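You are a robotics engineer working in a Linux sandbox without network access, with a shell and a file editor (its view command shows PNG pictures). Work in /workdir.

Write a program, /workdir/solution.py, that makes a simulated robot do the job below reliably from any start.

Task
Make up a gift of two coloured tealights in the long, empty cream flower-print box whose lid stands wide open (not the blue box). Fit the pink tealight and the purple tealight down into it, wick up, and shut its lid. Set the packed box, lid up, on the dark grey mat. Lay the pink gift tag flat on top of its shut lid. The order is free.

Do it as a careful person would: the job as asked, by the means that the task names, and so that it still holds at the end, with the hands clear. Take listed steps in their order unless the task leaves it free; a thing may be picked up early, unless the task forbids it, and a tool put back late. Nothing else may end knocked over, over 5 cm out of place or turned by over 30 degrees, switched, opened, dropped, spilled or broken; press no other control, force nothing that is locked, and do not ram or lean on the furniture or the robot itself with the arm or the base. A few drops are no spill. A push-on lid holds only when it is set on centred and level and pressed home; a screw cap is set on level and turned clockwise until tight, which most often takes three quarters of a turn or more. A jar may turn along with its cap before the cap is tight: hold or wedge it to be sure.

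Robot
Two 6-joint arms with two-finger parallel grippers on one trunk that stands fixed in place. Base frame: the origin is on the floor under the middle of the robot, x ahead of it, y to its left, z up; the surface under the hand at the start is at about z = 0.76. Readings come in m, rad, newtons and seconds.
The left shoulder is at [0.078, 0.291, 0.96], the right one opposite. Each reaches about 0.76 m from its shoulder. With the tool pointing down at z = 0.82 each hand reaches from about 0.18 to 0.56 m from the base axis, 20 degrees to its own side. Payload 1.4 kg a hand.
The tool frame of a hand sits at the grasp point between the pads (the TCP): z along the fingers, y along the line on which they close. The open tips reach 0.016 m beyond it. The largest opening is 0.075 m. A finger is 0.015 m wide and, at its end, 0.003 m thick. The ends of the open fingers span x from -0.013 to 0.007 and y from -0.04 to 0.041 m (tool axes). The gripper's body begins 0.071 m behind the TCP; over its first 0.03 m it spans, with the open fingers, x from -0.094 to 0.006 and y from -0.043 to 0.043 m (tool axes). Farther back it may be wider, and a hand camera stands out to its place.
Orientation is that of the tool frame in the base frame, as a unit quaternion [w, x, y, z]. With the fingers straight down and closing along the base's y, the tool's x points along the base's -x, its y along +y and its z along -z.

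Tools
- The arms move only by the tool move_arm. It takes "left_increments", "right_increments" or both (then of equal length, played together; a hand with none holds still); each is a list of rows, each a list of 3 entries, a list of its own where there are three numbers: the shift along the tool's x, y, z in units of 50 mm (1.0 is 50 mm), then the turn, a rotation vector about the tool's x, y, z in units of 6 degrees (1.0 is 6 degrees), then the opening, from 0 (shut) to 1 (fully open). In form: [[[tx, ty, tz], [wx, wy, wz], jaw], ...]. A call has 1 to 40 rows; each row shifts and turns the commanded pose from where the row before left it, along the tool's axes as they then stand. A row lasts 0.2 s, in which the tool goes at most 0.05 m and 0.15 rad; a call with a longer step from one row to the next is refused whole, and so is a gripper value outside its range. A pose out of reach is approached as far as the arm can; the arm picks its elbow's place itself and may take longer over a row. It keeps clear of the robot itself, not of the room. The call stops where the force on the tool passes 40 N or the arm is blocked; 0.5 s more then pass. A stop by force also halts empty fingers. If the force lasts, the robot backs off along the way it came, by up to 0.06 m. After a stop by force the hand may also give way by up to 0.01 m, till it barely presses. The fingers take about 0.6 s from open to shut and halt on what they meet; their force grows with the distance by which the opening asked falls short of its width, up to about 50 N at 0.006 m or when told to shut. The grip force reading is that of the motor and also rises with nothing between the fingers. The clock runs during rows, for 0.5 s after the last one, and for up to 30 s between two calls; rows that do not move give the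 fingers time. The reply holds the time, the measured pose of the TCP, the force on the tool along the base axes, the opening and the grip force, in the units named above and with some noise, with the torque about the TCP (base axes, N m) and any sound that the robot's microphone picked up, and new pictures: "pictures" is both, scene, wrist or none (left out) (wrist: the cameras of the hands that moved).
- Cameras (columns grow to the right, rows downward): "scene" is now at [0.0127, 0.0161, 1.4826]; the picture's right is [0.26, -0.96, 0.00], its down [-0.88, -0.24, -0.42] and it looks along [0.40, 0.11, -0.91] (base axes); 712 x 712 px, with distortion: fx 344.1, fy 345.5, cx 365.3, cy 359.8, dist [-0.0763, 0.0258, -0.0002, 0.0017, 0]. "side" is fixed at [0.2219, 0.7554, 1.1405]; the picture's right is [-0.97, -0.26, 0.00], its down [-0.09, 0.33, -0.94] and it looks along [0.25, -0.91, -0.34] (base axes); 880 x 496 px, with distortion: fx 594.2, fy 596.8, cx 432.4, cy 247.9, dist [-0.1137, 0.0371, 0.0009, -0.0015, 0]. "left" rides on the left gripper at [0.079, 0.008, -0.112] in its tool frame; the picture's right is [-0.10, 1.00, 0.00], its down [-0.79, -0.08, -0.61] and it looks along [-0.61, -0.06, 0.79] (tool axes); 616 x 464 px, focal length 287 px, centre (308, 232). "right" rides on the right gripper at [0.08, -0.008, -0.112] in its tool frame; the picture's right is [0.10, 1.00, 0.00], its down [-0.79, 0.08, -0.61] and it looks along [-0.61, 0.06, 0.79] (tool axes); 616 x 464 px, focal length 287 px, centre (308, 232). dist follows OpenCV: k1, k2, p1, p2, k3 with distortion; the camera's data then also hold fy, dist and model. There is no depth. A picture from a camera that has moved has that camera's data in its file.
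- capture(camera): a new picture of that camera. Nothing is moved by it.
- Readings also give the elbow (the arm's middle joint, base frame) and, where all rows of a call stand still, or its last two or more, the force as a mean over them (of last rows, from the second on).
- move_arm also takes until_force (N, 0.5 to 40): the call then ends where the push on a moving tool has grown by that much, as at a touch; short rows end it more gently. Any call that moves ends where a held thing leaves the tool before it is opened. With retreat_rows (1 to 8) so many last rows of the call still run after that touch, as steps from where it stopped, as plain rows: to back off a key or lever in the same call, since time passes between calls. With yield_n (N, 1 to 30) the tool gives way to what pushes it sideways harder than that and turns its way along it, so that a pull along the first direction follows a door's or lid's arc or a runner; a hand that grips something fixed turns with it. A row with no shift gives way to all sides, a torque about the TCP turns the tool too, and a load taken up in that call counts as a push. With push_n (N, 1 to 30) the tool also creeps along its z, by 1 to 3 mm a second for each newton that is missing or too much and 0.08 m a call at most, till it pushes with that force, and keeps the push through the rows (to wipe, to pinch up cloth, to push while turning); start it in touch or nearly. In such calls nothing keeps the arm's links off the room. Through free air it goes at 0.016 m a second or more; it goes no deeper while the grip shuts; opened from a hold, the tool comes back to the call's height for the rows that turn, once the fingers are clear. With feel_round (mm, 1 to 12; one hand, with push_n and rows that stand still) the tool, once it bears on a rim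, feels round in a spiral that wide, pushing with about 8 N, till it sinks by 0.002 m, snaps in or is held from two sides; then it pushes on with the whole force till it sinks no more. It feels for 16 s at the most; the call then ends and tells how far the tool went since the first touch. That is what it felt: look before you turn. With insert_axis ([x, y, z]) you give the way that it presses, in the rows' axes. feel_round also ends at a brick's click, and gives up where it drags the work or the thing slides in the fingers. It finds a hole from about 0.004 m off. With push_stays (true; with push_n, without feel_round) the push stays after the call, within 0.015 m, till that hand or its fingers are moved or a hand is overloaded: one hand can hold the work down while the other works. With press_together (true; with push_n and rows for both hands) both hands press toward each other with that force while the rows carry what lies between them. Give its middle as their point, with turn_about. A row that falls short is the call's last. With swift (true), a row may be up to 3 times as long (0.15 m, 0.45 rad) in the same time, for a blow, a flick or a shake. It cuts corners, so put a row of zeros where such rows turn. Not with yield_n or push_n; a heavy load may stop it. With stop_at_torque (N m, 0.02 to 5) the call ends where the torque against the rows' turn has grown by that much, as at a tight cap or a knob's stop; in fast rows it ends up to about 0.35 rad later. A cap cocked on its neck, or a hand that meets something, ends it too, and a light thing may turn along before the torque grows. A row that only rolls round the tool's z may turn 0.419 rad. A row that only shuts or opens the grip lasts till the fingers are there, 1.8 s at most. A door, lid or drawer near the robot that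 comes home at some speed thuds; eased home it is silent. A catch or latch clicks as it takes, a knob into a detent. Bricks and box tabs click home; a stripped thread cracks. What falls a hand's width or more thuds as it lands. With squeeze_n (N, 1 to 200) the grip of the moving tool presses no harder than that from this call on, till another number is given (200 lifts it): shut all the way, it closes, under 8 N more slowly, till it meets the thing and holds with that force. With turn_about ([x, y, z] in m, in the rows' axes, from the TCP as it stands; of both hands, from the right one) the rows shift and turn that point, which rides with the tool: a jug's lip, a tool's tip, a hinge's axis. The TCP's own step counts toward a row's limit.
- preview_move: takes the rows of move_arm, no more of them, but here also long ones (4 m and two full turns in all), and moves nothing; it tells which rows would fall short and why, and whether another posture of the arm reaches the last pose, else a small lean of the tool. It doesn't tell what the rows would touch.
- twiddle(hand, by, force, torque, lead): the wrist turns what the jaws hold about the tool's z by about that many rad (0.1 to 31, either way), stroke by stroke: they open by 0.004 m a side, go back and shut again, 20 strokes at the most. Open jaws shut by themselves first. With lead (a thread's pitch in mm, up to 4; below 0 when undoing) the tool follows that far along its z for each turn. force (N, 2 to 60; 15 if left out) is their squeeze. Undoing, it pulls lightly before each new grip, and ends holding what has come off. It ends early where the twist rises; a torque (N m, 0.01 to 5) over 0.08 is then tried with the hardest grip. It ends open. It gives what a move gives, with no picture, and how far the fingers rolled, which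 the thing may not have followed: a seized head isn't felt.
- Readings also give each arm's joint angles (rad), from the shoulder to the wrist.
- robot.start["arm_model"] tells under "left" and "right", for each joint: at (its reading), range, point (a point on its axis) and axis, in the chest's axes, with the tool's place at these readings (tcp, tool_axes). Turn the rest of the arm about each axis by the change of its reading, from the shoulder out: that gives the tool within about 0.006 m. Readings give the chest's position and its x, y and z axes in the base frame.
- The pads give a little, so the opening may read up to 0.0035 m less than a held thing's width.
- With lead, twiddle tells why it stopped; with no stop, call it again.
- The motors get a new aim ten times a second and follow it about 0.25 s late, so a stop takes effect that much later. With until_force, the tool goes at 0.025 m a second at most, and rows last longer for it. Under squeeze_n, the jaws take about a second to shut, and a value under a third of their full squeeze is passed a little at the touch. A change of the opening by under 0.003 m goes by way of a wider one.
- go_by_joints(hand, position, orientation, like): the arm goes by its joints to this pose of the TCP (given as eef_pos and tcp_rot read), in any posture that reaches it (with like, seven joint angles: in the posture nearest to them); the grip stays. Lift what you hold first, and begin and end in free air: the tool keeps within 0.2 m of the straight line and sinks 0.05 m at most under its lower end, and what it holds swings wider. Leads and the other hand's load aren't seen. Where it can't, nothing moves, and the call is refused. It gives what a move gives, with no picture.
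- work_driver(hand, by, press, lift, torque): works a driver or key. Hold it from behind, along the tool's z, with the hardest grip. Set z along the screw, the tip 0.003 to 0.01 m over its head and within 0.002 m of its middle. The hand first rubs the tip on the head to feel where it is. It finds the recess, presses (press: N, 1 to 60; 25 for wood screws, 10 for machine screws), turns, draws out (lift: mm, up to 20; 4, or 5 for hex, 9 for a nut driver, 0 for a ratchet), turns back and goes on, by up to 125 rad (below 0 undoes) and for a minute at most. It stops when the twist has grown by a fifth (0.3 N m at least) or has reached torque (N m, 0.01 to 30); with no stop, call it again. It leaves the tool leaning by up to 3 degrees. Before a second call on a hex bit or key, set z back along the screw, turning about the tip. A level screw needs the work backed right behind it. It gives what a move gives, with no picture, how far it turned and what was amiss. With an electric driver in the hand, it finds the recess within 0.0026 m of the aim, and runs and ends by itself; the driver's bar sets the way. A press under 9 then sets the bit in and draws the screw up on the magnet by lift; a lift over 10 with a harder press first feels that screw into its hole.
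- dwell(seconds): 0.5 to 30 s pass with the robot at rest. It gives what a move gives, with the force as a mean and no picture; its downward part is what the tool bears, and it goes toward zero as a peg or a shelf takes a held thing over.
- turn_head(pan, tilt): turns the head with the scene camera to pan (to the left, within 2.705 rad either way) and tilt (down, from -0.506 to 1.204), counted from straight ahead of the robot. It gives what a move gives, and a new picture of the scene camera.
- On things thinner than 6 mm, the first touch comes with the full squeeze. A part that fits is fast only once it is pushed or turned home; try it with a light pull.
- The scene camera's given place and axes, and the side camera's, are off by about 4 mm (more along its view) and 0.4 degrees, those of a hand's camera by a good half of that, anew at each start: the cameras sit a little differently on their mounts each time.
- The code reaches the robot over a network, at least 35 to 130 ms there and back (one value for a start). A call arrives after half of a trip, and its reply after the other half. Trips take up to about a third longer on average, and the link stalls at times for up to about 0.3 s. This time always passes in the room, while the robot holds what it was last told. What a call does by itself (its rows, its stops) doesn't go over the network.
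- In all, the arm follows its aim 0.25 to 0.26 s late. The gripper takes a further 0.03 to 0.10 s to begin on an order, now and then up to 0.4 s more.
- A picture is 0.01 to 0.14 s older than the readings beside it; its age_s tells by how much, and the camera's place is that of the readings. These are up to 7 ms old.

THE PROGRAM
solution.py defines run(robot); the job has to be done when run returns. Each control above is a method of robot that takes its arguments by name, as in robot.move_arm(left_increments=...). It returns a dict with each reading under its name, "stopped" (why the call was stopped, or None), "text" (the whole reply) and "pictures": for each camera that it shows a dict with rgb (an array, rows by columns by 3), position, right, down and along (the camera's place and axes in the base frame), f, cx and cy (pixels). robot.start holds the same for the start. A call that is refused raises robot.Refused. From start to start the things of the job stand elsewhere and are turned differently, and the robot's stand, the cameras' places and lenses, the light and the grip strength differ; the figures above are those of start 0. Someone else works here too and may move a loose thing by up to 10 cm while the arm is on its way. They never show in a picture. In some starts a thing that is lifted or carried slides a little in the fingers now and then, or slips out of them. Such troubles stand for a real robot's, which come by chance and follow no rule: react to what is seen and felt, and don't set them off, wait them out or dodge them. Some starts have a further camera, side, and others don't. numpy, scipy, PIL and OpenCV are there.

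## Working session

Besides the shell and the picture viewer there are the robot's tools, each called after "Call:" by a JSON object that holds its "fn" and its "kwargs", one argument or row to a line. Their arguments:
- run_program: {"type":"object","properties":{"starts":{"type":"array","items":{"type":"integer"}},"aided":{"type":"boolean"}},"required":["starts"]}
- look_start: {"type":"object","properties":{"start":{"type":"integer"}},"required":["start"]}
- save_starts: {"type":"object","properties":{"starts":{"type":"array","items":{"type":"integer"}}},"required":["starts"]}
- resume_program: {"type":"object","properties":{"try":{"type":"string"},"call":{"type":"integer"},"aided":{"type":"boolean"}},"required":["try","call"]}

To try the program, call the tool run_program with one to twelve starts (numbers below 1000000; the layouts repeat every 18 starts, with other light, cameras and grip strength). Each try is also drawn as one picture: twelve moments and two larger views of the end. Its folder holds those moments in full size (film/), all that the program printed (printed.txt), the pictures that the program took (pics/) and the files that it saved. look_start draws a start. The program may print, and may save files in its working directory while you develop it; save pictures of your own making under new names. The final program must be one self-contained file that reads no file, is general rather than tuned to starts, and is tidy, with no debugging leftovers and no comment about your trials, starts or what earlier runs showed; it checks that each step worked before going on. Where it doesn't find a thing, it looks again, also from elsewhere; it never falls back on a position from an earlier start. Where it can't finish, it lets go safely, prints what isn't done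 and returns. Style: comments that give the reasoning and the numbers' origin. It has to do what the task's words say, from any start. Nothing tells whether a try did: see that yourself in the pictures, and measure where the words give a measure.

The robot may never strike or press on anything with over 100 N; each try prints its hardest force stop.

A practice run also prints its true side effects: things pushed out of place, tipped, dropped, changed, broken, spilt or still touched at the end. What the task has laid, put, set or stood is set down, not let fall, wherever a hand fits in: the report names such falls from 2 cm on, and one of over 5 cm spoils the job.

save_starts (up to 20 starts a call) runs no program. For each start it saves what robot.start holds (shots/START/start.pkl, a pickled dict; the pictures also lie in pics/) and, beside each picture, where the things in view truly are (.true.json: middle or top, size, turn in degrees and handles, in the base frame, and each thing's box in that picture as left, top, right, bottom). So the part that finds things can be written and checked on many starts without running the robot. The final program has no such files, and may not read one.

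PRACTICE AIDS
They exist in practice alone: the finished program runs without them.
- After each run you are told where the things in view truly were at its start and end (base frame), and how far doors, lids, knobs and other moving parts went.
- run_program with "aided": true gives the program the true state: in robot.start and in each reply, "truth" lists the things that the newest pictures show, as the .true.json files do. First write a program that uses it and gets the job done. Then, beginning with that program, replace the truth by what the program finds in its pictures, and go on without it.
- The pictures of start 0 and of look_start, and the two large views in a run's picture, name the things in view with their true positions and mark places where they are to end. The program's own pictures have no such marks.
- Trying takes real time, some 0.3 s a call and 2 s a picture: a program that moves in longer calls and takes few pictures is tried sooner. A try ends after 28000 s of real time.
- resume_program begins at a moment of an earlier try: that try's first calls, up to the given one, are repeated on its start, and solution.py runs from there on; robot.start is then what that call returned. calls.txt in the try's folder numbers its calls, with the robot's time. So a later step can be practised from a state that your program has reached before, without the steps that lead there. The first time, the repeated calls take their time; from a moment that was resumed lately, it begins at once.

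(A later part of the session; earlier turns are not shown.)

```bash
cd /workdir; cat > summ.py <<'E'
import json,pickle,sys,glob
for s in map(int,sys.argv[1:]):
    d=pickle.load(open(f'shots/{s}/start.pkl','rb'))
    T={}
    for f in sorted(glob.glob(f'shots/{s}/pics/*.true.json')):
        for t in json.load(open(f))['things']:
            T[(t['name'],tuple(t.get('centre',t.get('top'))))]=t
    print('== ',s,list(d['pictures']),d['left_eef_pos'],d['right_eef_pos'],d['head pan, tilt'],d['chest position'])
    for k,t in T.items():
        if 'top' in t or k[0] in('ribbon','rubber stamp','powdered tag','peach paper sheet'): continue
        print('   ',k[0],k[1],t.get('size'),t.get('yaw'),t.get('foot_top_z',''), *( [t['pivot'],t['axis'],t['now']] if 'pivot' in t else []))
E
python3 summ.py $(seq 0 17)
```

```text
==  0 ['scene', 'right', 'left', 'side'] [0.2965, 0.1519, 0.997] [0.2779, -0.4368, 0.9574] [0.269, 1.14] [0.0001, -0.0, 0.9599]
    tealight (0.5, -0.063, 0.772) [0.036, 0.036, 0.015] -110.0 [0.765, 0.78]
    tealight (0.516, 0.274, 0.767) [0.036, 0.036, 0.015] -159.0 [0.76, 0.775]
    flowered gift box lid (0.455, 0.05, 0.805) None None  [0.466, 0.052, 0.785] [0.16, -0.99, 0.0] 120.2
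    flowered gift box (0.485, 0.055, 0.774) [0.162, 0.04, 0.019] 99.0 [0.765, 0.784]
    chipboard tag (0.333, -0.18, 0.761) [0.09, 0.05, 0.001] 6.0 [0.76, 0.761]
    piercing mat (0.312, 0.18, 0.764) [0.125, 0.1, 0.009] 152.0 [0.76, 0.769]
    peach ribbon spool (0.552, 0.137, 0.771) [0.083, 0.083, 0.013] -90.0 [0.765, 0.778]
    chipboard tag (0.465, 0.4, 0.761) [0.09, 0.05, 0.001] -82.0 [0.76, 0.761]
    grid pad (0.57, 0.002, 0.762) [0.433, 0.279, 0.005] -90.0 [0.76, 0.765]
    paper piercer (0.582, 0.034, 0.77) [0.133, 0.01, 0.01] -64.0 [0.765, 0.775]
==  1 ['scene', 'right', 'left', 'side'] [0.3214, 0.2234, 0.9648] [0.2794, -0.438, 1.0059] [0.058, 1.201] [0.0, -0.0001, 0.9599]
    tealight (0.505, -0.08, 0.772) [0.036, 0.036, 0.015] -81.0 [0.765, 0.78]
    tealight (0.565, 0.287, 0.767) [0.036, 0.036, 0.015] 112.0 [0.76, 0.775]
    flowered gift box lid (0.478, 0.053, 0.805) None None  [0.489, 0.051, 0.785] [-0.19, -0.98, 0.0] 120.9
    flowered gift box (0.508, 0.047, 0.774) [0.162, 0.04, 0.019] 79.0 [0.765, 0.784]
    chipboard tag (0.313, -0.185, 0.761) [0.09, 0.05, 0.001] -28.0 [0.76, 0.761]
    piercing mat (0.303, 0.227, 0.764) [0.125, 0.1, 0.009] 169.0 [0.76, 0.769]
    chipboard tag (0.515, 0.4, 0.761) [0.09, 0.05, 0.001] -82.0 [0.76, 0.761]
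    peach ribbon spool (0.602, 0.137, 0.771) [0.083, 0.083, 0.013] -90.0 [0.765, 0.778]
    chipboard tag (0.59, 0.41, 0.761) [0.09, 0.05, 0.001] -96.0 [0.76, 0.761]
    paper piercer (0.632, 0.034, 0.77) [0.133, 0.01, 0.01] -64.0 [0.765, 0.775]
    grid pad (0.62, 0.002, 0.762) [0.433, 0.279, 0.005] -90.0 [0.76, 0.765]
==  2 ['scene', 'right', 'left', 'side'] [0.3622, 0.2695, 0.9592] [0.2843, -0.436, 0.959] [0.143, 1.129] [-0.0001, -0.0001, 0.96]
    tealight (0.531, -0.074, 0.772) [0.036, 0.036, 0.015] 103.0 [0.765, 0.78]
    tealight (0.477, 0.305, 0.767) [0.036, 0.036, 0.015] 62.0 [0.76, 0.775]
    flowered gift box lid (0.505, 0.05, 0.805) None None  [0.516, 0.052, 0.785] [0.16, -0.99, 0.0] 120.2
    flowered gift box (0.535, 0.055, 0.774) [0.162, 0.04, 0.019] 99.0 [0.765, 0.784]
    chipboard tag (0.258, -0.053, 0.761) [0.09, 0.05, 0.001] -119.0 [0.76, 0.761]
    piercing mat (0.269, 0.147, 0.764) [0.125, 0.1, 0.009] 21.0 [0.76, 0.769]
    chipboard tag (0.515, 0.4, 0.761) [0.09, 0.05, 0.001] -82.0 [0.76, 0.761]
    peach ribbon spool (0.602, 0.137, 0.771) [0.083, 0.083, 0.013] -90.0 [0.765, 0.778]
    chipboard tag (0.59, 0.41, 0.761) [0.09, 0.05, 0.001] -96.0 [0.76, 0.761]
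    bead pot lid (0.71, 0.257, 0.784) [0.063, 0.068, 0.007] -90.0 [0.781, 0.788]
    bead pot (0.713, 0.257, 0.773) [0.059, 0.059, 0.026] -90.0 [0.76, 0.786]
==  3 ['scene', 'right', 'left', 'side'] [0.299, 0.1478, 0.9973] [0.3103, -0.119, 0.9602] [-0.14, 1.096] [-0.0002, 0.0, 0.96]
    tealight (0.491, -0.064, 0.772) [0.036, 0.036, 0.015] -26.0 [0.765, 0.78]
    tealight (0.519, 0.277, 0.767) [0.036, 0.036, 0.015] -45.0 [0.76, 0.775]
    flowered gift box lid (0.455, 0.05, 0.805) None None  [0.466, 0.052, 0.785] [0.16, -0.99, 0.0] 120.2
    flowered gift box (0.485, 0.055, 0.774) [0.162, 0.04, 0.019] 99.0 [0.765, 0.784]
    chipboard tag (0.298, -0.228, 0.761) [0.09, 0.05, 0.001] 66.0 [0.76, 0.761]
    piercing mat (0.235, 0.105, 0.764) [0.125, 0.1, 0.009] 108.0 [0.76, 0.769]
    bone folder (0.529, -0.107, 0.768) [0.152, 0.022, 0.005] -148.0 [0.765, 0.77]
    ball stylus (0.559, -0.132, 0.77) [0.136, 0.01, 0.01] -164.0 [0.765, 0.775]
    peach ribbon spool (0.552, 0.137, 0.771) [0.083, 0.083, 0.013] -90.0 [0.765, 0.778]
    grid pad (0.57, 0.002, 0.762) [0.433, 0.279, 0.005] -90.0 [0.76, 0.765]
    paper piercer (0.582, 0.034, 0.77) [0.133, 0.01, 0.01] -64.0 [0.765, 0.775]
    tape runner (0.635, -0.178, 0.773) [0.119, 0.052, 0.017] 6.0 [0.765, 0.782]
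    chipboard tag (0.465, 0.4, 0.761) [0.09, 0.05, 0.001] -82.0 [0.76, 0.761]
==  4 ['scene', 'right', 'left', 'side'] [0.2993, 0.1457, 1.0111] [0.2775, -0.4423, 0.9984] [0.201, 1.162] [0.0001, -0.0, 0.9601]
    tealight (0.469, -0.071, 0.772) [0.036, 0.036, 0.015] -54.0 [0.765, 0.78]
    tealight (0.549, 0.249, 0.767) [0.036, 0.036, 0.015] -168.0 [0.76, 0.775]
    flowered gift box lid (0.455, 0.05, 0.805) None None  [0.465, 0.052, 0.785] [0.16, -0.99, 0.0] 120.2
    flowered gift box (0.485, 0.055, 0.774) [0.162, 0.04, 0.019] 99.0 [0.765, 0.784]
    chipboard tag (0.246, -0.11, 0.761) [0.09, 0.05, 0.001] 150.0 [0.76, 0.761]
    piercing mat (0.31, 0.044, 0.764) [0.125, 0.1, 0.009] 80.0 [0.76, 0.769]
    peach ribbon spool (0.552, 0.137, 0.771) [0.083, 0.083, 0.013] -90.0 [0.765, 0.778]
    chipboard tag (0.465, 0.4, 0.761) [0.09, 0.05, 0.001] -82.0 [0.76, 0.761]
    grid pad (0.57, 0.002, 0.762) [0.433, 0.279, 0.005] -90.0 [0.76, 0.765]
    paper piercer (0.582, 0.034, 0.77) [0.133, 0.01, 0.01] -64.0 [0.765, 0.775]
==  5 ['scene', 'right', 'left', 'side'] [0.283, 0.176, 0.995] [0.3096, -0.1248, 0.96] [0.23, 1.117] [0.0, 0.0001, 0.96]
    tealight (0.505, -0.063, 0.772) [0.036, 0.036, 0.015] -91.0 [0.765, 0.78]
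    tealight (0.564, 0.304, 0.767) [0.036, 0.036, 0.015] 171.0 [0.76, 0.775]
    flowered gift box lid (0.505, 0.05, 0.805) None None  [0.516, 0.052, 0.785] [0.16, -0.99, 0.0] 120.2
    flowered gift box (0.535, 0.055, 0.774) [0.162, 0.04, 0.019] 99.0 [0.765, 0.784]
    chipboard tag (0.259, -0.065, 0.761) [0.09, 0.05, 0.001] 104.0 [0.76, 0.761]
    piercing mat (0.288, 0.065, 0.764) [0.125, 0.1, 0.009] 17.0 [0.76, 0.769]
    bone folder (0.579, -0.107, 0.768) [0.152, 0.022, 0.005] -148.0 [0.765, 0.77]
    ball stylus (0.609, -0.132, 0.77) [0.136, 0.01, 0.01] -164.0 [0.765, 0.775]
    grid pad (0.62, 0.002, 0.762) [0.433, 0.279, 0.005] -90.0 [0.76, 0.765]
    peach ribbon spool (0.602, 0.137, 0.771) [0.083, 0.083, 0.013] -90.0 [0.765, 0.778]
    chipboard tag (0.515, 0.4, 0.761) [0.09, 0.05, 0.001] -82.0 [0.76, 0.761]
    paper piercer (0.632, 0.034, 0.77) [0.133, 0.01, 0.01] -64.0 [0.765, 0.775]
    tape runner (0.685, -0.178, 0.773) [0.119, 0.052, 0.017] 6.0 [0.765, 0.782]
==  6 ['scene', 'right', 'left', 'side'] [0.3175, 0.0994, 0.9606] [0.2619, -0.464, 0.9578] [-0.023, 0.963] [-0.0, 0.0, 0.96]
    tealight (0.536, -0.114, 0.772) [0.036, 0.036, 0.015] 169.0 [0.765, 0.78]
    tealight (0.485, 0.218, 0.767) [0.036, 0.036, 0.015] 173.0 [0.76, 0.775]
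    flowered gift box lid (0.505, 0.0, 0.805) None None  [0.515, 0.002, 0.785] [0.16, -0.99, 0.0] 120.2
    flowered gift box (0.535, 0.005, 0.774) [0.162, 0.04, 0.019] 99.0 [0.765, 0.784]
    chipboard tag (0.308, -0.238, 0.761) [0.09, 0.05, 0.001] 10.0 [0.76, 0.761]
    piercing mat (0.29, 0.095, 0.764) [0.125, 0.1, 0.009] -162.0 [0.76, 0.769]
    peach ribbon spool (0.602, 0.087, 0.771) [0.083, 0.083, 0.013] -90.0 [0.765, 0.778]
    chipboard tag (0.515, 0.35, 0.761) [0.09, 0.05, 0.001] -82.0 [0.76, 0.761]
    grid pad (0.62, -0.048, 0.762) [0.433, 0.279, 0.005] -90.0 [0.76, 0.765]
    paper piercer (0.632, -0.016, 0.77) [0.133, 0.01, 0.01] -64.0 [0.765, 0.775]
    bone folder (0.579, -0.157, 0.768) [0.152, 0.022, 0.005] -148.0 [0.765, 0.77]
==  7 ['scene', 'right', 'left', 'side'] [0.2565, 0.1074, 1.0232] [0.2747, -0.4427, 0.9588] [-0.059, 1.08] [0.0001, 0.0001, 0.96]
    tealight (0.505, -0.065, 0.772) [0.036, 0.036, 0.015] 175.0 [0.765, 0.78]
    tealight (0.5, 0.253, 0.767) [0.036, 0.036, 0.015] 160.0 [0.76, 0.775]
    flowered gift box lid (0.455, 0.05, 0.805) None None  [0.465, 0.052, 0.785] [0.16, -0.99, 0.0] 120.2
    flowered gift box (0.485, 0.055, 0.774) [0.162, 0.04, 0.019] 99.0 [0.765, 0.784]
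    chipboard tag (0.249, -0.162, 0.761) [0.09, 0.05, 0.001] 99.0 [0.76, 0.761]
    piercing mat (0.299, 0.052, 0.764) [0.125, 0.1, 0.009] -155.0 [0.76, 0.769]
    peach ribbon spool (0.552, 0.137, 0.771) [0.083, 0.083, 0.013] -90.0 [0.765, 0.778]
    glue stick (0.64, -0.53, 0.808) [0.025, 0.024, 0.097] -90.0 [0.76, 0.857]
    ink pad lid (0.64, -0.34, 0.773) [0.09, 0.06, 0.008] -90.0 [0.769, 0.777]
    grid pad (0.57, 0.002, 0.762) [0.433, 0.279, 0.005] -90.0 [0.76, 0.765]
==  8 ['scene', 'right', 'left', 'side'] [0.2619, 0.4072, 0.999] [0.2729, -0.0004, 0.9605] [0.485, 1.199] [0.0, -0.0001, 0.9599]
    tealight (0.449, 0.194, 0.772) [0.036, 0.036, 0.015] -36.0 [0.765, 0.78]
    tealight (0.249, 0.53, 0.767) [0.036, 0.036, 0.015] 150.0 [0.76, 0.775]
    flowered gift box lid (0.357, 0.287, 0.805) None None  [0.363, 0.295, 0.785] [0.81, -0.59, 0.0] 120.2
    flowered gift box (0.375, 0.311, 0.774) [0.162, 0.04, 0.019] 144.0 [0.765, 0.784]
    chipboard tag (0.302, -0.046, 0.761) [0.09, 0.05, 0.001] -17.0 [0.76, 0.761]
    piercing mat (0.201, 0.124, 0.764) [0.125, 0.1, 0.009] 61.0 [0.76, 0.769]
    peach ribbon spool (0.364, 0.417, 0.771) [0.083, 0.083, 0.013] -45.0 [0.765, 0.778]
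    bead pot lid (0.355, 0.578, 0.784) [0.063, 0.068, 0.007] -45.0 [0.781, 0.788]
    bead pot (0.357, 0.58, 0.773) [0.059, 0.059, 0.026] -45.0 [0.76, 0.786]
    chipboard tag (0.117, 0.541, 0.761) [0.09, 0.05, 0.001] -37.0 [0.76, 0.761]
    paper piercer (0.458, 0.365, 0.77) [0.133, 0.01, 0.01] -19.0 [0.765, 0.775]
    chipboard tag (0.163, 0.601, 0.761) [0.09, 0.05, 0.001] -51.0 [0.76, 0.761]
    grid pad (0.472, 0.334, 0.762) [0.433, 0.279, 0.005] -45.0 [0.76, 0.765]
==  9 ['scene', 'right', 'left', 'side'] [0.3235, 0.0873, 0.9657] [0.3378, -0.2036, 0.9655] [-0.159, 1.091] [0.0, 0.0001, 0.9598]
    tealight (0.551, -0.133, 0.772) [0.036, 0.036, 0.015] -30.0 [0.765, 0.78]
    tealight (0.496, 0.157, 0.767) [0.036, 0.036, 0.015] 58.0 [0.76, 0.775]
    flowered gift box lid (0.528, -0.012, 0.805) None None  [0.538, -0.012, 0.785] [-0.01, -1.0, 0.0] 120.9
    flowered gift box (0.558, -0.012, 0.774) [0.162, 0.04, 0.019] 90.0 [0.765, 0.784]
    chipboard tag (0.422, -0.205, 0.761) [0.09, 0.05, 0.001] 17.0 [0.76, 0.761]
    piercing mat (0.383, -0.039, 0.764) [0.125, 0.1, 0.009] -86.0 [0.76, 0.769]
    bone folder (0.629, -0.157, 0.768) [0.152, 0.022, 0.005] -148.0 [0.765, 0.77]
    ball stylus (0.659, -0.182, 0.77) [0.136, 0.01, 0.01] -164.0 [0.765, 0.775]
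    peach ribbon spool (0.652, 0.087, 0.771) [0.083, 0.083, 0.013] -90.0 [0.765, 0.778]
    chipboard tag (0.565, 0.35, 0.761) [0.09, 0.05, 0.001] -82.0 [0.76, 0.761]
    grid pad (0.67, -0.048, 0.762) [0.433, 0.279, 0.005] -90.0 [0.76, 0.765]
    paper piercer (0.682, -0.016, 0.77) [0.133, 0.01, 0.01] -64.0 [0.765, 0.775]
==  10 ['scene', 'right', 'left', 'side'] [0.3347, 0.2083, 0.9602] [0.2744, -0.4444, 0.9581] [-0.087, 0.883] [0.0001, -0.0, 0.96]
    tealight (0.505, -0.08, 0.772) [0.036, 0.036, 0.015] -81.0 [0.765, 0.78]
    tealight (0.628, 0.331, 0.767) [0.036, 0.036, 0.015] 129.0 [0.76, 0.775]
    flowered gift box lid (0.505, 0.05, 0.805) None None  [0.516, 0.052, 0.785] [0.16, -0.99, 0.0] 120.2
    flowered gift box (0.535, 0.055, 0.774) [0.162, 0.04, 0.019] 99.0 [0.765, 0.784]
    chipboard tag (0.413, -0.183, 0.761) [0.09, 0.05, 0.001] -10.0 [0.76, 0.761]
    piercing mat (0.312, 0.04, 0.764) [0.125, 0.1, 0.009] 92.0 [0.76, 0.769]
    chipboard tag (0.515, 0.4, 0.761) [0.09, 0.05, 0.001] -82.0 [0.76, 0.761]
    peach ribbon spool (0.602, 0.137, 0.771) [0.083, 0.083, 0.013] -90.0 [0.765, 0.778]
    chipboard tag (0.59, 0.41, 0.761) [0.09, 0.05, 0.001] -96.0 [0.76, 0.761]
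    paper piercer (0.632, 0.034, 0.77) [0.133, 0.01, 0.01] -64.0 [0.765, 0.775]
    grid pad (0.62, 0.002, 0.762) [0.433, 0.279, 0.005] -90.0 [0.76, 0.765]
    bead pot lid (0.71, 0.257, 0.784) [0.063, 0.068, 0.007] -90.0 [0.781, 0.788]
==  11 ['scene', 'right', 'left', 'side'] [0.3249, 0.2253, 0.9603] [0.285, -0.4286, 0.996] [0.291, 1.044] [0.0001, 0.0001, 0.9599]
    tealight (0.515, -0.069, 0.772) [0.036, 0.036, 0.015] 41.0 [0.765, 0.78]
    tealight (0.415, 0.28, 0.767) [0.036, 0.036, 0.015] 1.0 [0.76, 0.775]
    flowered gift box lid (0.455, 0.05, 0.805) None None  [0.466, 0.052, 0.785] [0.16, -0.99, 0.0] 120.2
    flowered gift box (0.485, 0.055, 0.774) [0.162, 0.04, 0.019] 99.0 [0.765, 0.784]
    chipboard tag (0.281, 0.011, 0.761) [0.09, 0.05, 0.001] -32.0 [0.76, 0.761]
    piercing mat (0.279, 0.166, 0.764) [0.125, 0.1, 0.009] -132.0 [0.76, 0.769]
    chipboard tag (0.465, 0.4, 0.761) [0.09, 0.05, 0.001] -82.0 [0.76, 0.761]
    peach ribbon spool (0.552, 0.137, 0.771) [0.083, 0.083, 0.013] -90.0 [0.765, 0.778]
    chipboard tag (0.54, 0.41, 0.761) [0.09, 0.05, 0.001] -96.0 [0.76, 0.761]
    bead pot lid (0.66, 0.257, 0.784) [0.063, 0.068, 0.007] -90.0 [0.781, 0.788]
    paper piercer (0.582, 0.034, 0.77) [0.133, 0.01, 0.01] -64.0 [0.765, 0.775]
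==  12 ['scene', 'right', 'left', 'side'] [0.3135, 0.1202, 0.9608] [0.2682, -0.4532, 0.9887] [-0.014, 1.145] [0.0001, -0.0001, 0.96]
    tealight (0.511, -0.118, 0.772) [0.036, 0.036, 0.015] -130.0 [0.765, 0.78]
    tealight (0.616, 0.258, 0.767) [0.036, 0.036, 0.015] 136.0 [0.76, 0.775]
    flowered gift box lid (0.505, 0.0, 0.805) None None  [0.515, 0.002, 0.785] [0.16, -0.99, 0.0] 120.2
    flowered gift box (0.535, 0.005, 0.774) [0.162, 0.04, 0.019] 99.0 [0.765, 0.784]
    chipboard tag (0.312, -0.112, 0.761) [0.09, 0.05, 0.001] -147.0 [0.76, 0.761]
    piercing mat (0.342, 0.154, 0.764) [0.125, 0.1, 0.009] 158.0 [0.76, 0.769]
    peach ribbon spool (0.602, 0.087, 0.771) [0.083, 0.083, 0.013] -90.0 [0.765, 0.778]
    chipboard tag (0.515, 0.35, 0.761) [0.09, 0.05, 0.001] -82.0 [0.76, 0.761]
    grid pad (0.62, -0.048, 0.762) [0.433, 0.279, 0.005] -90.0 [0.76, 0.765]
    paper piercer (0.632, -0.016, 0.77) [0.133, 0.01, 0.01] -64.0 [0.765, 0.775]
    chipboard tag (0.59, 0.36, 0.761) [0.09, 0.05, 0.001] -96.0 [0.76, 0.761]
==  13 ['scene', 'right', 'left', 'side'] [0.3161, 0.1031, 0.9604] [0.3331, -0.2102, 0.9601] [0.002, 1.005] [0.0, -0.0001, 0.96]
    tealight (0.559, -0.169, 0.772) [0.036, 0.036, 0.015] -171.0 [0.765, 0.78]
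    tealight (0.488, 0.176, 0.767) [0.036, 0.036, 0.015] -36.0 [0.76, 0.775]
    flowered gift box lid (0.555, -0.05, 0.805) None None  [0.565, -0.048, 0.785] [0.16, -0.99, 0.0] 120.2
    flowered gift box (0.585, -0.045, 0.774) [0.162, 0.04, 0.019] 99.0 [0.765, 0.784]
    chipboard tag (0.286, -0.159, 0.761) [0.09, 0.05, 0.001] 110.0 [0.76, 0.761]
    piercing mat (0.318, 0.025, 0.764) [0.125, 0.1, 0.009] -164.0 [0.76, 0.769]
    bone folder (0.629, -0.207, 0.768) [0.152, 0.022, 0.005] -148.0 [0.765, 0.77]
    chipboard tag (0.565, 0.3, 0.761) [0.09, 0.05, 0.001] -82.0 [0.76, 0.761]
    ball stylus (0.659, -0.232, 0.77) [0.136, 0.01, 0.01] -164.0 [0.765, 0.775]
    peach ribbon spool (0.652, 0.037, 0.771) [0.083, 0.083, 0.013] -90.0 [0.765, 0.778]
    grid pad (0.67, -0.098, 0.762) [0.433, 0.279, 0.005] -90.0 [0.76, 0.765]
    paper piercer (0.682, -0.066, 0.77) [0.133, 0.01, 0.01] -64.0 [0.765, 0.775]
    chipboard tag (0.64, 0.31, 0.761) [0.09, 0.05, 0.001] -96.0 [0.76, 0.761]
==  14 ['scene', 'right', 'left', 'side'] [0.2844, 0.1761, 1.0089] [0.2825, -0.436, 1.0018] [0.384, 0.948] [-0.0, -0.0001, 0.96]
    tealight (0.529, -0.073, 0.772) [0.036, 0.036, 0.015] 167.0 [0.765, 0.78]
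    tealight (0.453, 0.317, 0.767) [0.036, 0.036, 0.015] 124.0 [0.76, 0.775]
    flowered gift box lid (0.505, 0.05, 0.805) None None  [0.515, 0.052, 0.785] [0.16, -0.99, 0.0] 120.2
    flowered gift box (0.535, 0.055, 0.774) [0.162, 0.04, 0.019] 99.0 [0.765, 0.784]
    chipboard tag (0.411, -0.086, 0.761) [0.09, 0.05, 0.001] 82.0 [0.76, 0.761]
    piercing mat (0.342, 0.151, 0.764) [0.125, 0.1, 0.009] 121.0 [0.76, 0.769]
    peach ribbon spool (0.602, 0.137, 0.771) [0.083, 0.083, 0.013] -90.0 [0.765, 0.778]
    chipboard tag (0.515, 0.4, 0.761) [0.09, 0.05, 0.001] -82.0 [0.76, 0.761]
==  15 ['scene', 'right', 'left', 'side'] [0.3272, 0.2196, 1.0019] [0.2832, -0.4335, 0.9637] [0.281, 1.108] [0.0, -0.0001, 0.9599]
    tealight (0.537, -0.075, 0.772) [0.036, 0.036, 0.015] 9.0 [0.765, 0.78]
    tealight (0.644, 0.338, 0.767) [0.036, 0.036, 0.015] 102.0 [0.76, 0.775]
    flowered gift box lid (0.479, 0.058, 0.805) None None  [0.49, 0.056, 0.785] [-0.22, -0.98, 0.0] 120.9
    flowered gift box (0.509, 0.052, 0.774) [0.162, 0.04, 0.019] 77.0 [0.765, 0.784]
    chipboard tag (0.243, -0.029, 0.761) [0.09, 0.05, 0.001] -109.0 [0.76, 0.761]
    piercing mat (0.297, 0.127, 0.764) [0.125, 0.1, 0.009] -75.0 [0.76, 0.769]
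    chipboard tag (0.515, 0.4, 0.761) [0.09, 0.05, 0.001] -82.0 [0.76, 0.761]
    peach ribbon spool (0.602, 0.137, 0.771) [0.083, 0.083, 0.013] -90.0 [0.765, 0.778]
    chipboard tag (0.59, 0.41, 0.761) [0.09, 0.05, 0.001] -96.0 [0.76, 0.761]
    paper piercer (0.632, 0.034, 0.77) [0.133, 0.01, 0.01] -64.0 [0.765, 0.775]
    grid pad (0.62, 0.002, 0.762) [0.433, 0.279, 0.005] -90.0 [0.76, 0.765]
==  16 ['scene', 'right', 'left', 'side'] [0.2952, 0.1545, 1.0069] [0.2633, -0.4597, 0.9634] [-0.094, 1.182] [-0.0003, -0.0001, 0.96]
    tealight (0.483, -0.127, 0.772) [0.036, 0.036, 0.015] -174.0 [0.765, 0.78]
    tealight (0.41, 0.292, 0.767) [0.036, 0.036, 0.015] -87.0 [0.76, 0.775]
    flowered gift box lid (0.43, -0.004, 0.805) None None  [0.44, -0.003, 0.785] [0.14, -0.99, 0.0] 120.9
    flowered gift box (0.46, 0.0, 0.774) [0.162, 0.04, 0.019] 98.0 [0.765, 0.784]
    chipboard tag (0.238, -0.247, 0.761) [0.09, 0.05, 0.001] -113.0 [0.76, 0.761]
    piercing mat (0.245, 0.147, 0.764) [0.125, 0.1, 0.009] -178.0 [0.76, 0.769]
    peach ribbon spool (0.552, 0.087, 0.771) [0.083, 0.083, 0.013] -90.0 [0.765, 0.778]
    chipboard tag (0.465, 0.35, 0.761) [0.09, 0.05, 0.001] -82.0 [0.76, 0.761]
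    chipboard tag (0.54, 0.36, 0.761) [0.09, 0.05, 0.001] -96.0 [0.76, 0.761]
    paper piercer (0.582, -0.016, 0.77) [0.133, 0.01, 0.01] -64.0 [0.765, 0.775]
==  17 ['scene', 'right', 'left', 'side'] [0.3197, 0.095, 0.9517] [0.2437, -0.4844, 0.9953] [-0.248, 1.161] [-0.0, -0.0001, 0.9599]
    tealight (0.497, -0.159, 0.772) [0.036, 0.036, 0.015] -180.0 [0.765, 0.78]
    tealight (0.582, 0.187, 0.767) [0.036, 0.036, 0.015] -4.0 [0.76, 0.775]
    flowered gift box lid (0.505, -0.05, 0.805) None None  [0.515, -0.048, 0.785] [0.16, -0.99, 0.0] 120.2
    flowered gift box (0.535, -0.045, 0.774) [0.162, 0.04, 0.019] 99.0 [0.765, 0.784]
    chipboard tag (0.356, -0.209, 0.761) [0.09, 0.05, 0.001] 38.0 [0.76, 0.761]
    piercing mat (0.327, -0.085, 0.764) [0.125, 0.1, 0.009] -14.0 [0.76, 0.769]
    chipboard tag (0.515, 0.3, 0.761) [0.09, 0.05, 0.001] -82.0 [0.76, 0.761]
    peach ribbon spool (0.602, 0.037, 0.771) [0.083, 0.083, 0.013] -90.0 [0.765, 0.778]
    chipboard tag (0.59, 0.31, 0.761) [0.09, 0.05, 0.001] -96.0 [0.76, 0.761]
    paper piercer (0.632, -0.066, 0.77) [0.133, 0.01, 0.01] -64.0 [0.765, 0.775]
    grid pad (0.62, -0.098, 0.762) [0.433, 0.279, 0.005] -90.0 [0.76, 0.765]
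```

```bash
cd /workdir; mkdir -p v; python3 -c "
import cv2,numpy as np
ims=[cv2.imread(f'shots/{s}/pics/000_scene.png') for s in range(18)]
print([i.shape for i in ims])
for k in range(3):
    L=[cv2.resize(i,(712,712))[100:520] for i in ims[6*k:6*k+6]]
    cv2.imwrite(f'v/m{k}.png',np.vstack([np.hstack(L[0:2]),np.hstack(L[2:4]),np.hstack(L[4:6])]))
"
```

```text
[(712, 712, 3), (712, 712, 3), (712, 712, 3), (712, 712, 3), (712, 712, 3), (712, 712, 3), (712, 712, 3), (712, 712, 3), (712, 712, 3), (712, 712, 3), (712, 712, 3), (712, 712, 3), (712, 712, 3), (712, 712, 3), (712, 712, 3), (712, 712, 3), (712, 712, 3), (712, 712, 3)]
```

View /workdir/v/m0.png

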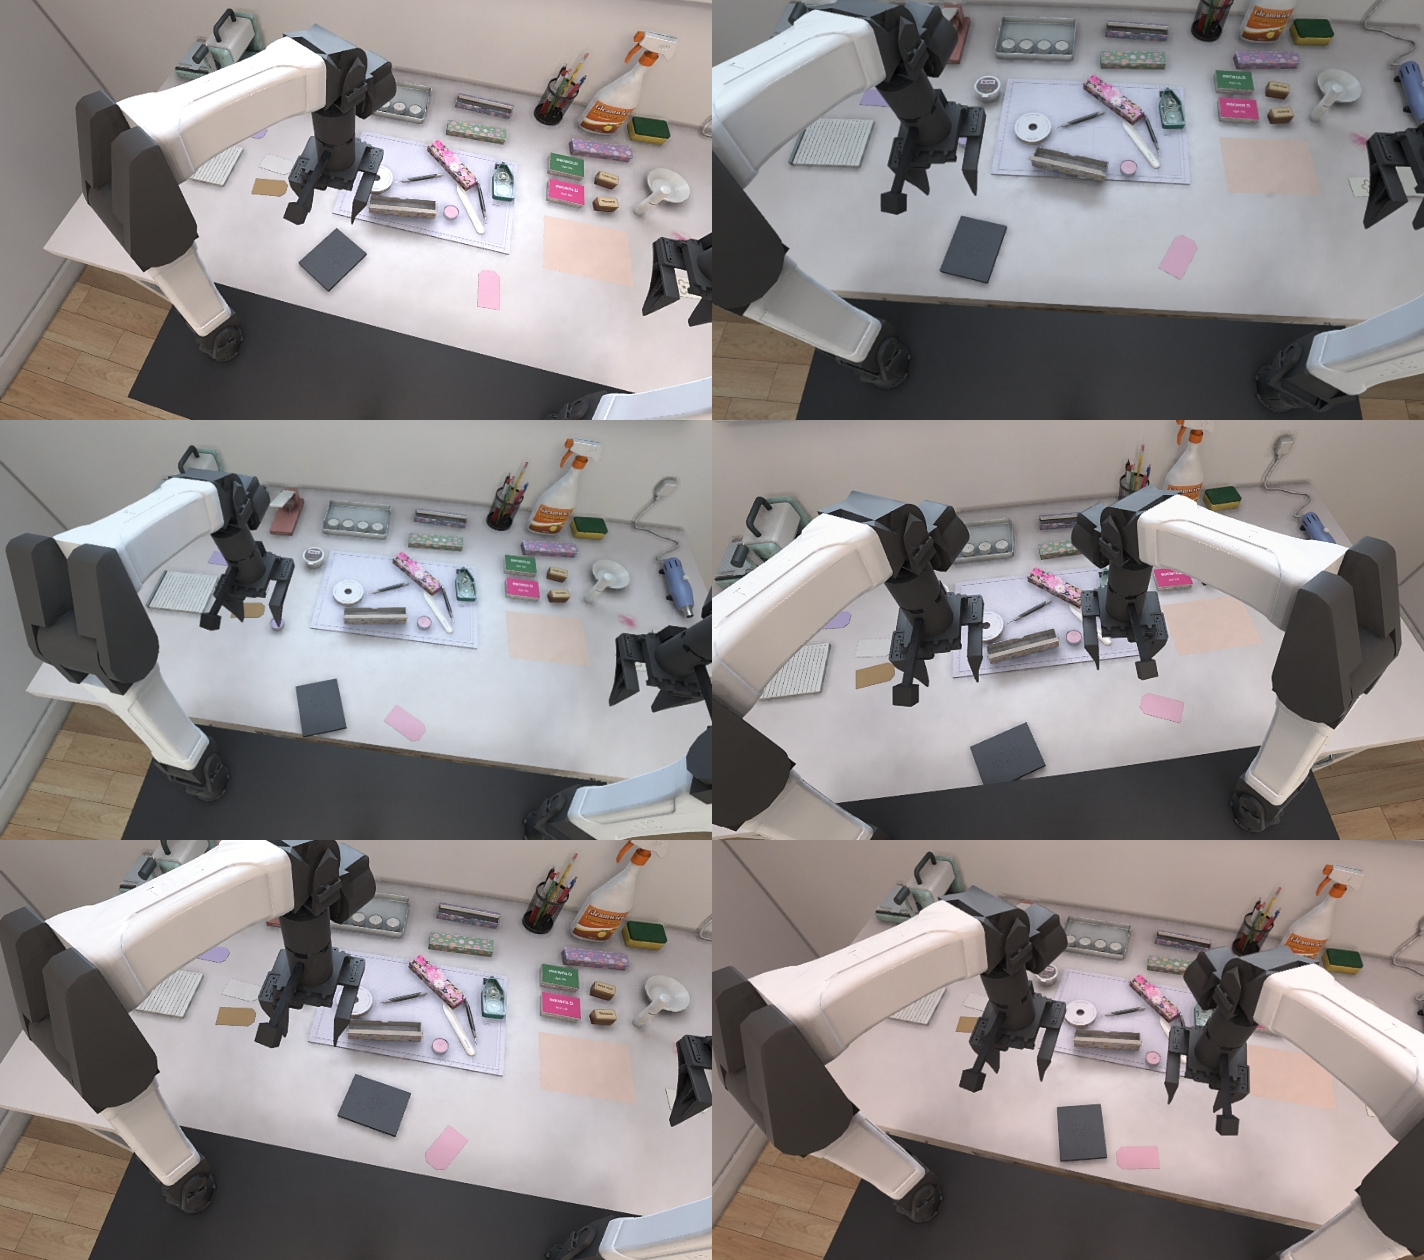

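View /workdir/v/m1.png

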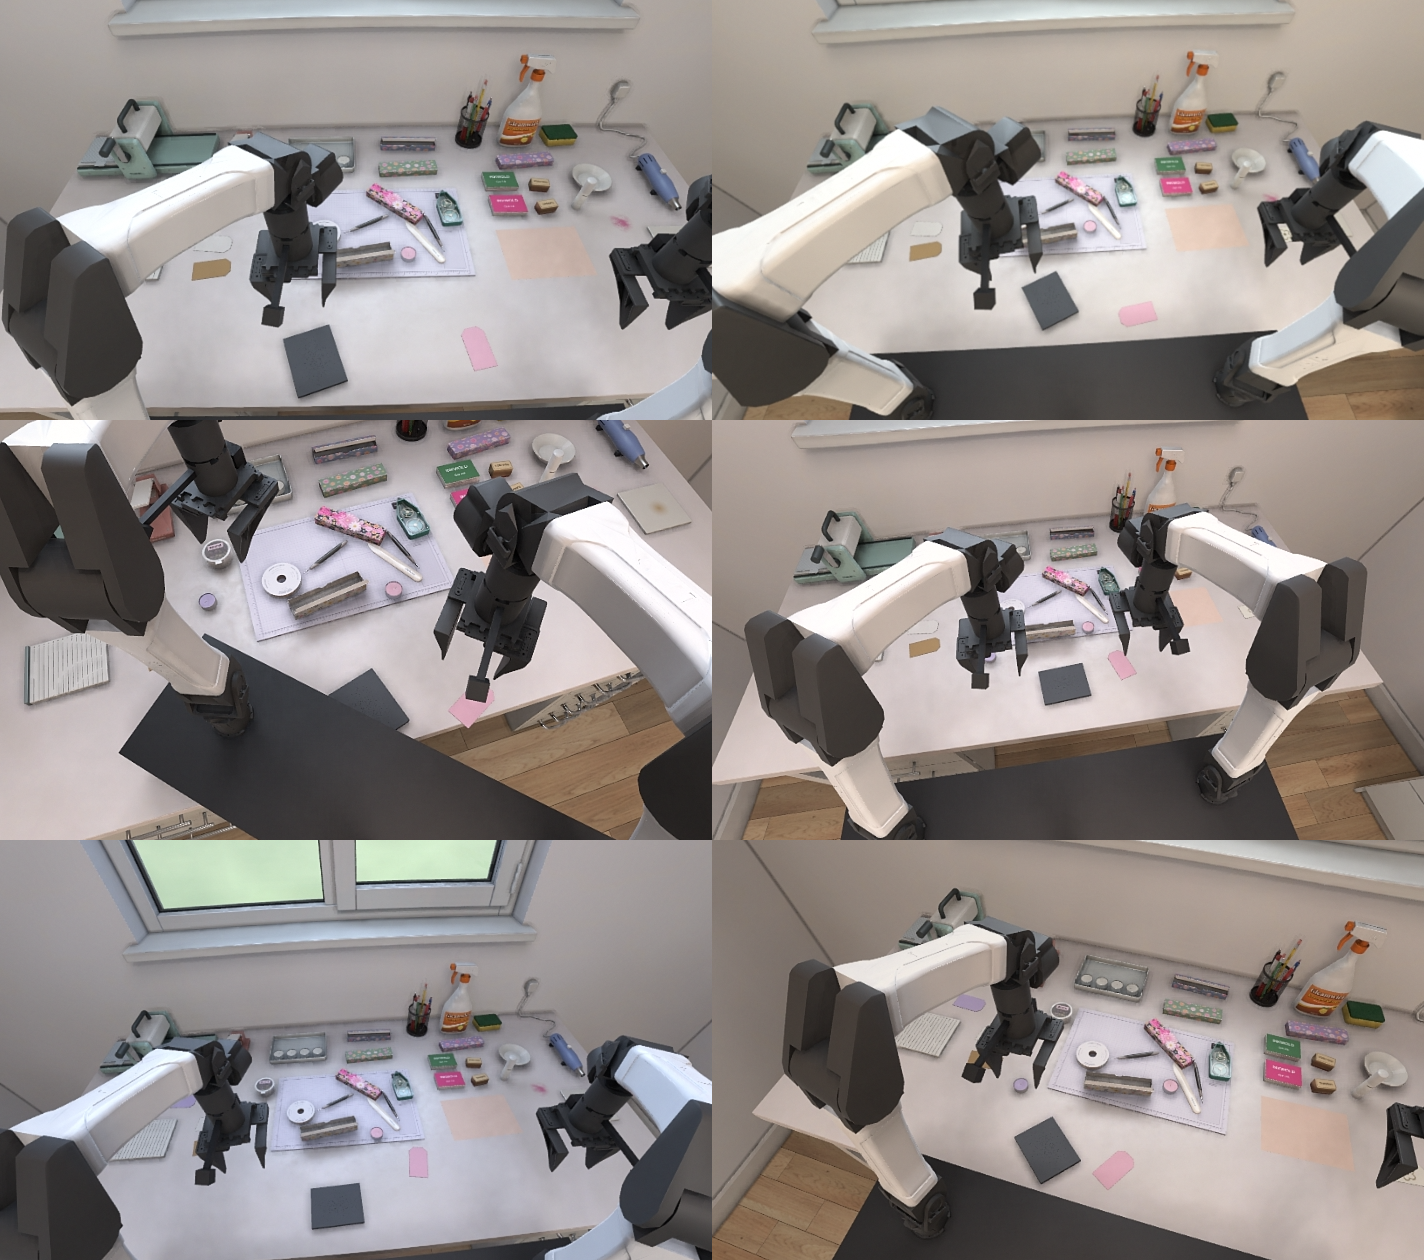

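View /workdir/v/m2.png

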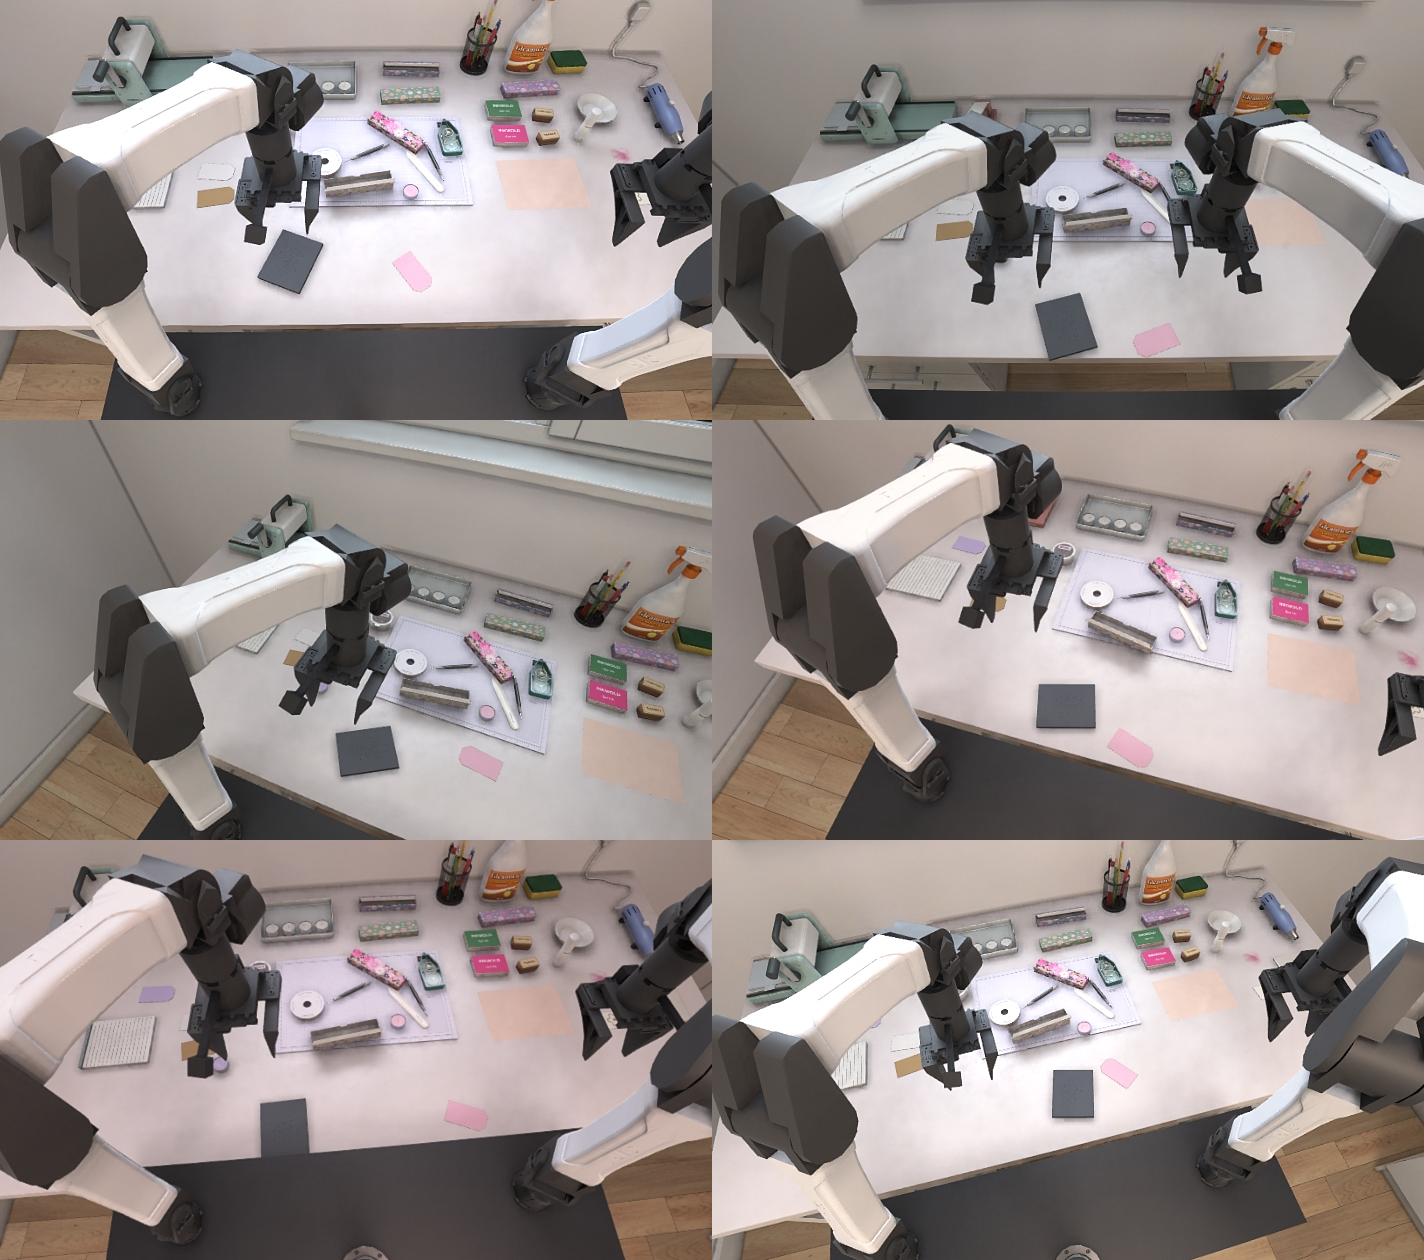

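```bash
cd /workdir; python3 -c "
import cv2,numpy as np,json
def crop(s,c,name,m=40,k=5):
    im=cv2.imread(f'shots/{s}/pics/000_{c}.png')
    T=json.load(open(f'shots/{s}/pics/000_{c}.true.json'))['things']
    b=[t['box'] for t in T if t['name']==name and 'box' in t][0]
    cx,cy=(b[0]+b[2])//2,(b[1]+b[3])//2
    p=cv2.getRectSubPix(im,(160,120),(cx,cy))
    return cv2.resize(p,None,fx=4,fy=4,interpolation=cv2.INTER_CUBIC)
n='flowered gift box'
cv2.imwrite('v/z.png',np.vstack([np.hstack([crop(0,'side',n),crop(8,'side',n)]),np.hstack([crop(1,'side',n),crop(3,'right',n)])]))
"
```

```text
(no output)
```

View /workdir/v/z.png

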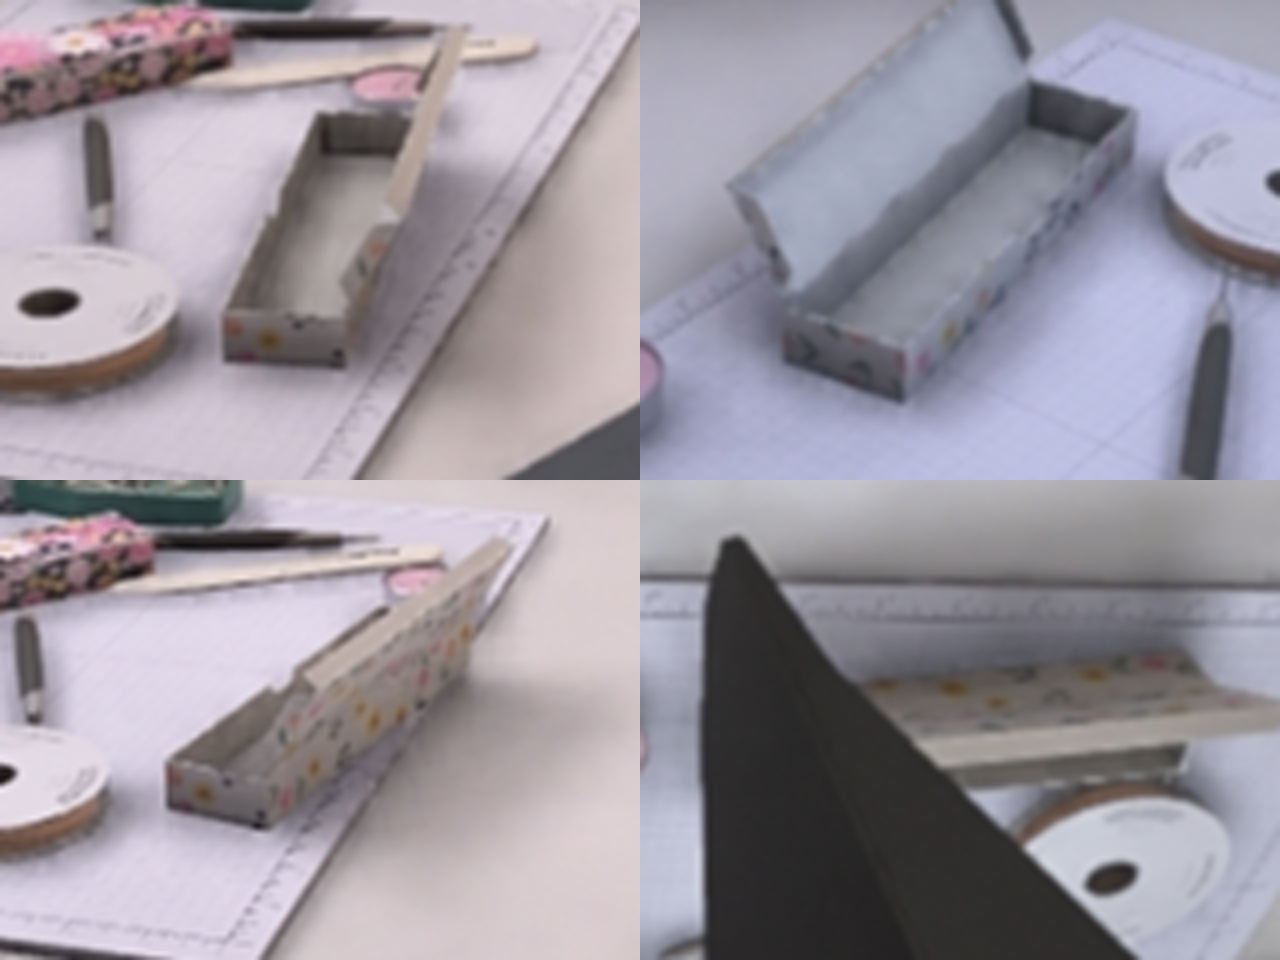

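```bash
mkdir -p /workdir/dev; cd /workdir; cat > dev/kin0.py <<'E'
import pickle,numpy as np
from scipy.spatial.transform import Rotation as Ro
np.set_printoptions(precision=4,suppress=True)
for s in (0,5,8):
  d=pickle.load(open(f'shots/{s}/start.pkl','rb'))
  for h in ('left','right'):
    m=d['arm_model'][h]
    P=np.array(m['point']);A=np.array(m['axis']);at=np.array(m['at'])
    # go to zero configuration
    R=np.eye(3);t=np.zeros(3)
    print(s,h)
    for i in range(7):
        if i==2: continue
        print(i,R@P[i]+t,R@A[i])
        Ri=Ro.from_rotvec(A[i]/np.linalg.norm(A[i])*(-at[i]+(np.pi/2 if i==5 else 0))).as_matrix()
        t=t+R@(P[i]-Ri@P[i]);R=R@Ri
    print('tcp',R@np.array(m['tcp'])+t);print(R@np.array(m['tool_axes']).T)
E
python3 dev/kin0.py
```

```text
0 left
0 [ 0.06    0.3    -0.0409] [ 0.  0. -1.]
1 [0.08 0.3  0.  ] [-0.  1.  0.]
3 [0.08   0.2999 0.264 ] [-0.  1. -0.]
4 [0.02   0.3    0.5091] [-0.  1. -0.]
5 [-0.0194  0.2999  0.5831] [-1. -0. -0.]
6 [0.0201 0.2999 0.6184] [ 0. -0. -1.]
tcp [0.0641 0.3    0.7494]
[[ 1. -0. -0.]
 [ 0.  1.  0.]
 [ 0. -0.  1.]]
0 right
0 [ 0.06   -0.3    -0.0409] [0. 0. 1.]
1 [ 0.08 -0.3  -0.  ] [-0.  1.  0.]
3 [ 0.08  -0.3    0.264] [-0.  1. -0.]
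4 [ 0.02   -0.3     0.5089] [-0.  1. -0.]
5 [-0.0196 -0.2999  0.583 ] [ 1.      0.     -0.0001]
6 [ 0.02   -0.3     0.6182] [0. 0. 1.]
tcp [ 0.064  -0.3     0.7492]
[[ 1.     -0.      0.    ]
 [ 0.0001  1.      0.    ]
 [-0.      0.0001  1.    ]]
5 left
0 [ 0.06    0.3    -0.0409] [ 0.  0. -1.]
1 [0.08 0.3  0.  ] [-0.0001  1.      0.    ]
3 [0.08   0.2999 0.264 ] [-0.0001  1.      0.    ]
4 [0.0199 0.3    0.509 ] [-0.0001  1.     -0.    ]
5 [-0.0195  0.3     0.583 ] [-1.     -0.0001 -0.0001]
6 [0.02   0.3    0.6183] [ 0. -0. -1.]
tcp [0.064  0.3    0.7493]
[[ 1.     -0.0001 -0.    ]
 [ 0.0001  1.      0.    ]
 [ 0.      0.      1.    ]]
5 right
0 [ 0.06   -0.3    -0.0409] [0. 0. 1.]
1 [ 0.08 -0.3   0.  ] [0.     1.0001 0.    ]
3 [ 0.08   -0.2999  0.264 ] [0.     1.0001 0.    ]
4 [ 0.02  -0.3    0.509] [ 0.      1.0001 -0.    ]
5 [-0.0195 -0.3     0.583 ] [ 1.0001 -0.     -0.0001]
6 [ 0.02   -0.3     0.6183] [0.0002 0.0001 1.    ]
tcp [ 0.0641 -0.3     0.7493]
[[ 1.      0.0001  0.0002]
 [-0.0001  1.      0.0001]
 [-0.0002 -0.0001  1.    ]]
8 left
0 [ 0.06    0.3    -0.0409] [ 0.  0. -1.]
1 [0.08 0.3  0.  ] [0.0001 1.     0.    ]
3 [0.0799 0.3    0.264 ] [0.0001 1.     0.    ]
4 [0.0199 0.3    0.509 ] [ 0.0001  1.     -0.    ]
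5 [-0.0196  0.3     0.583 ] [-1.      0.0001 -0.0001]
6 [0.0199 0.3    0.6183] [ 0.0001 -0.0001 -1.    ]
tcp [0.0639 0.3001 0.7493]
[[ 1.      0.     -0.0001]
 [-0.0001  1.      0.0001]
 [ 0.0001 -0.0001  1.    ]]
8 right
0 [ 0.06   -0.3    -0.0409] [0. 0. 1.]
1 [ 0.08 -0.3   0.  ] [-0.  1.  0.]
3 [ 0.08  -0.3    0.264] [-0.  1.  0.]
4 [ 0.0201 -0.2999  0.509 ] [-0.  1. -0.]
5 [-0.0194 -0.3     0.583 ] [ 1.      0.     -0.0002]
6 [ 0.0201 -0.3     0.6183] [0.0002 0.0001 1.    ]
tcp [ 0.0642 -0.3     0.7492]
[[ 1.      0.      0.0002]
 [-0.0001  1.      0.0001]
 [-0.0002 -0.0001  1.    ]]
```

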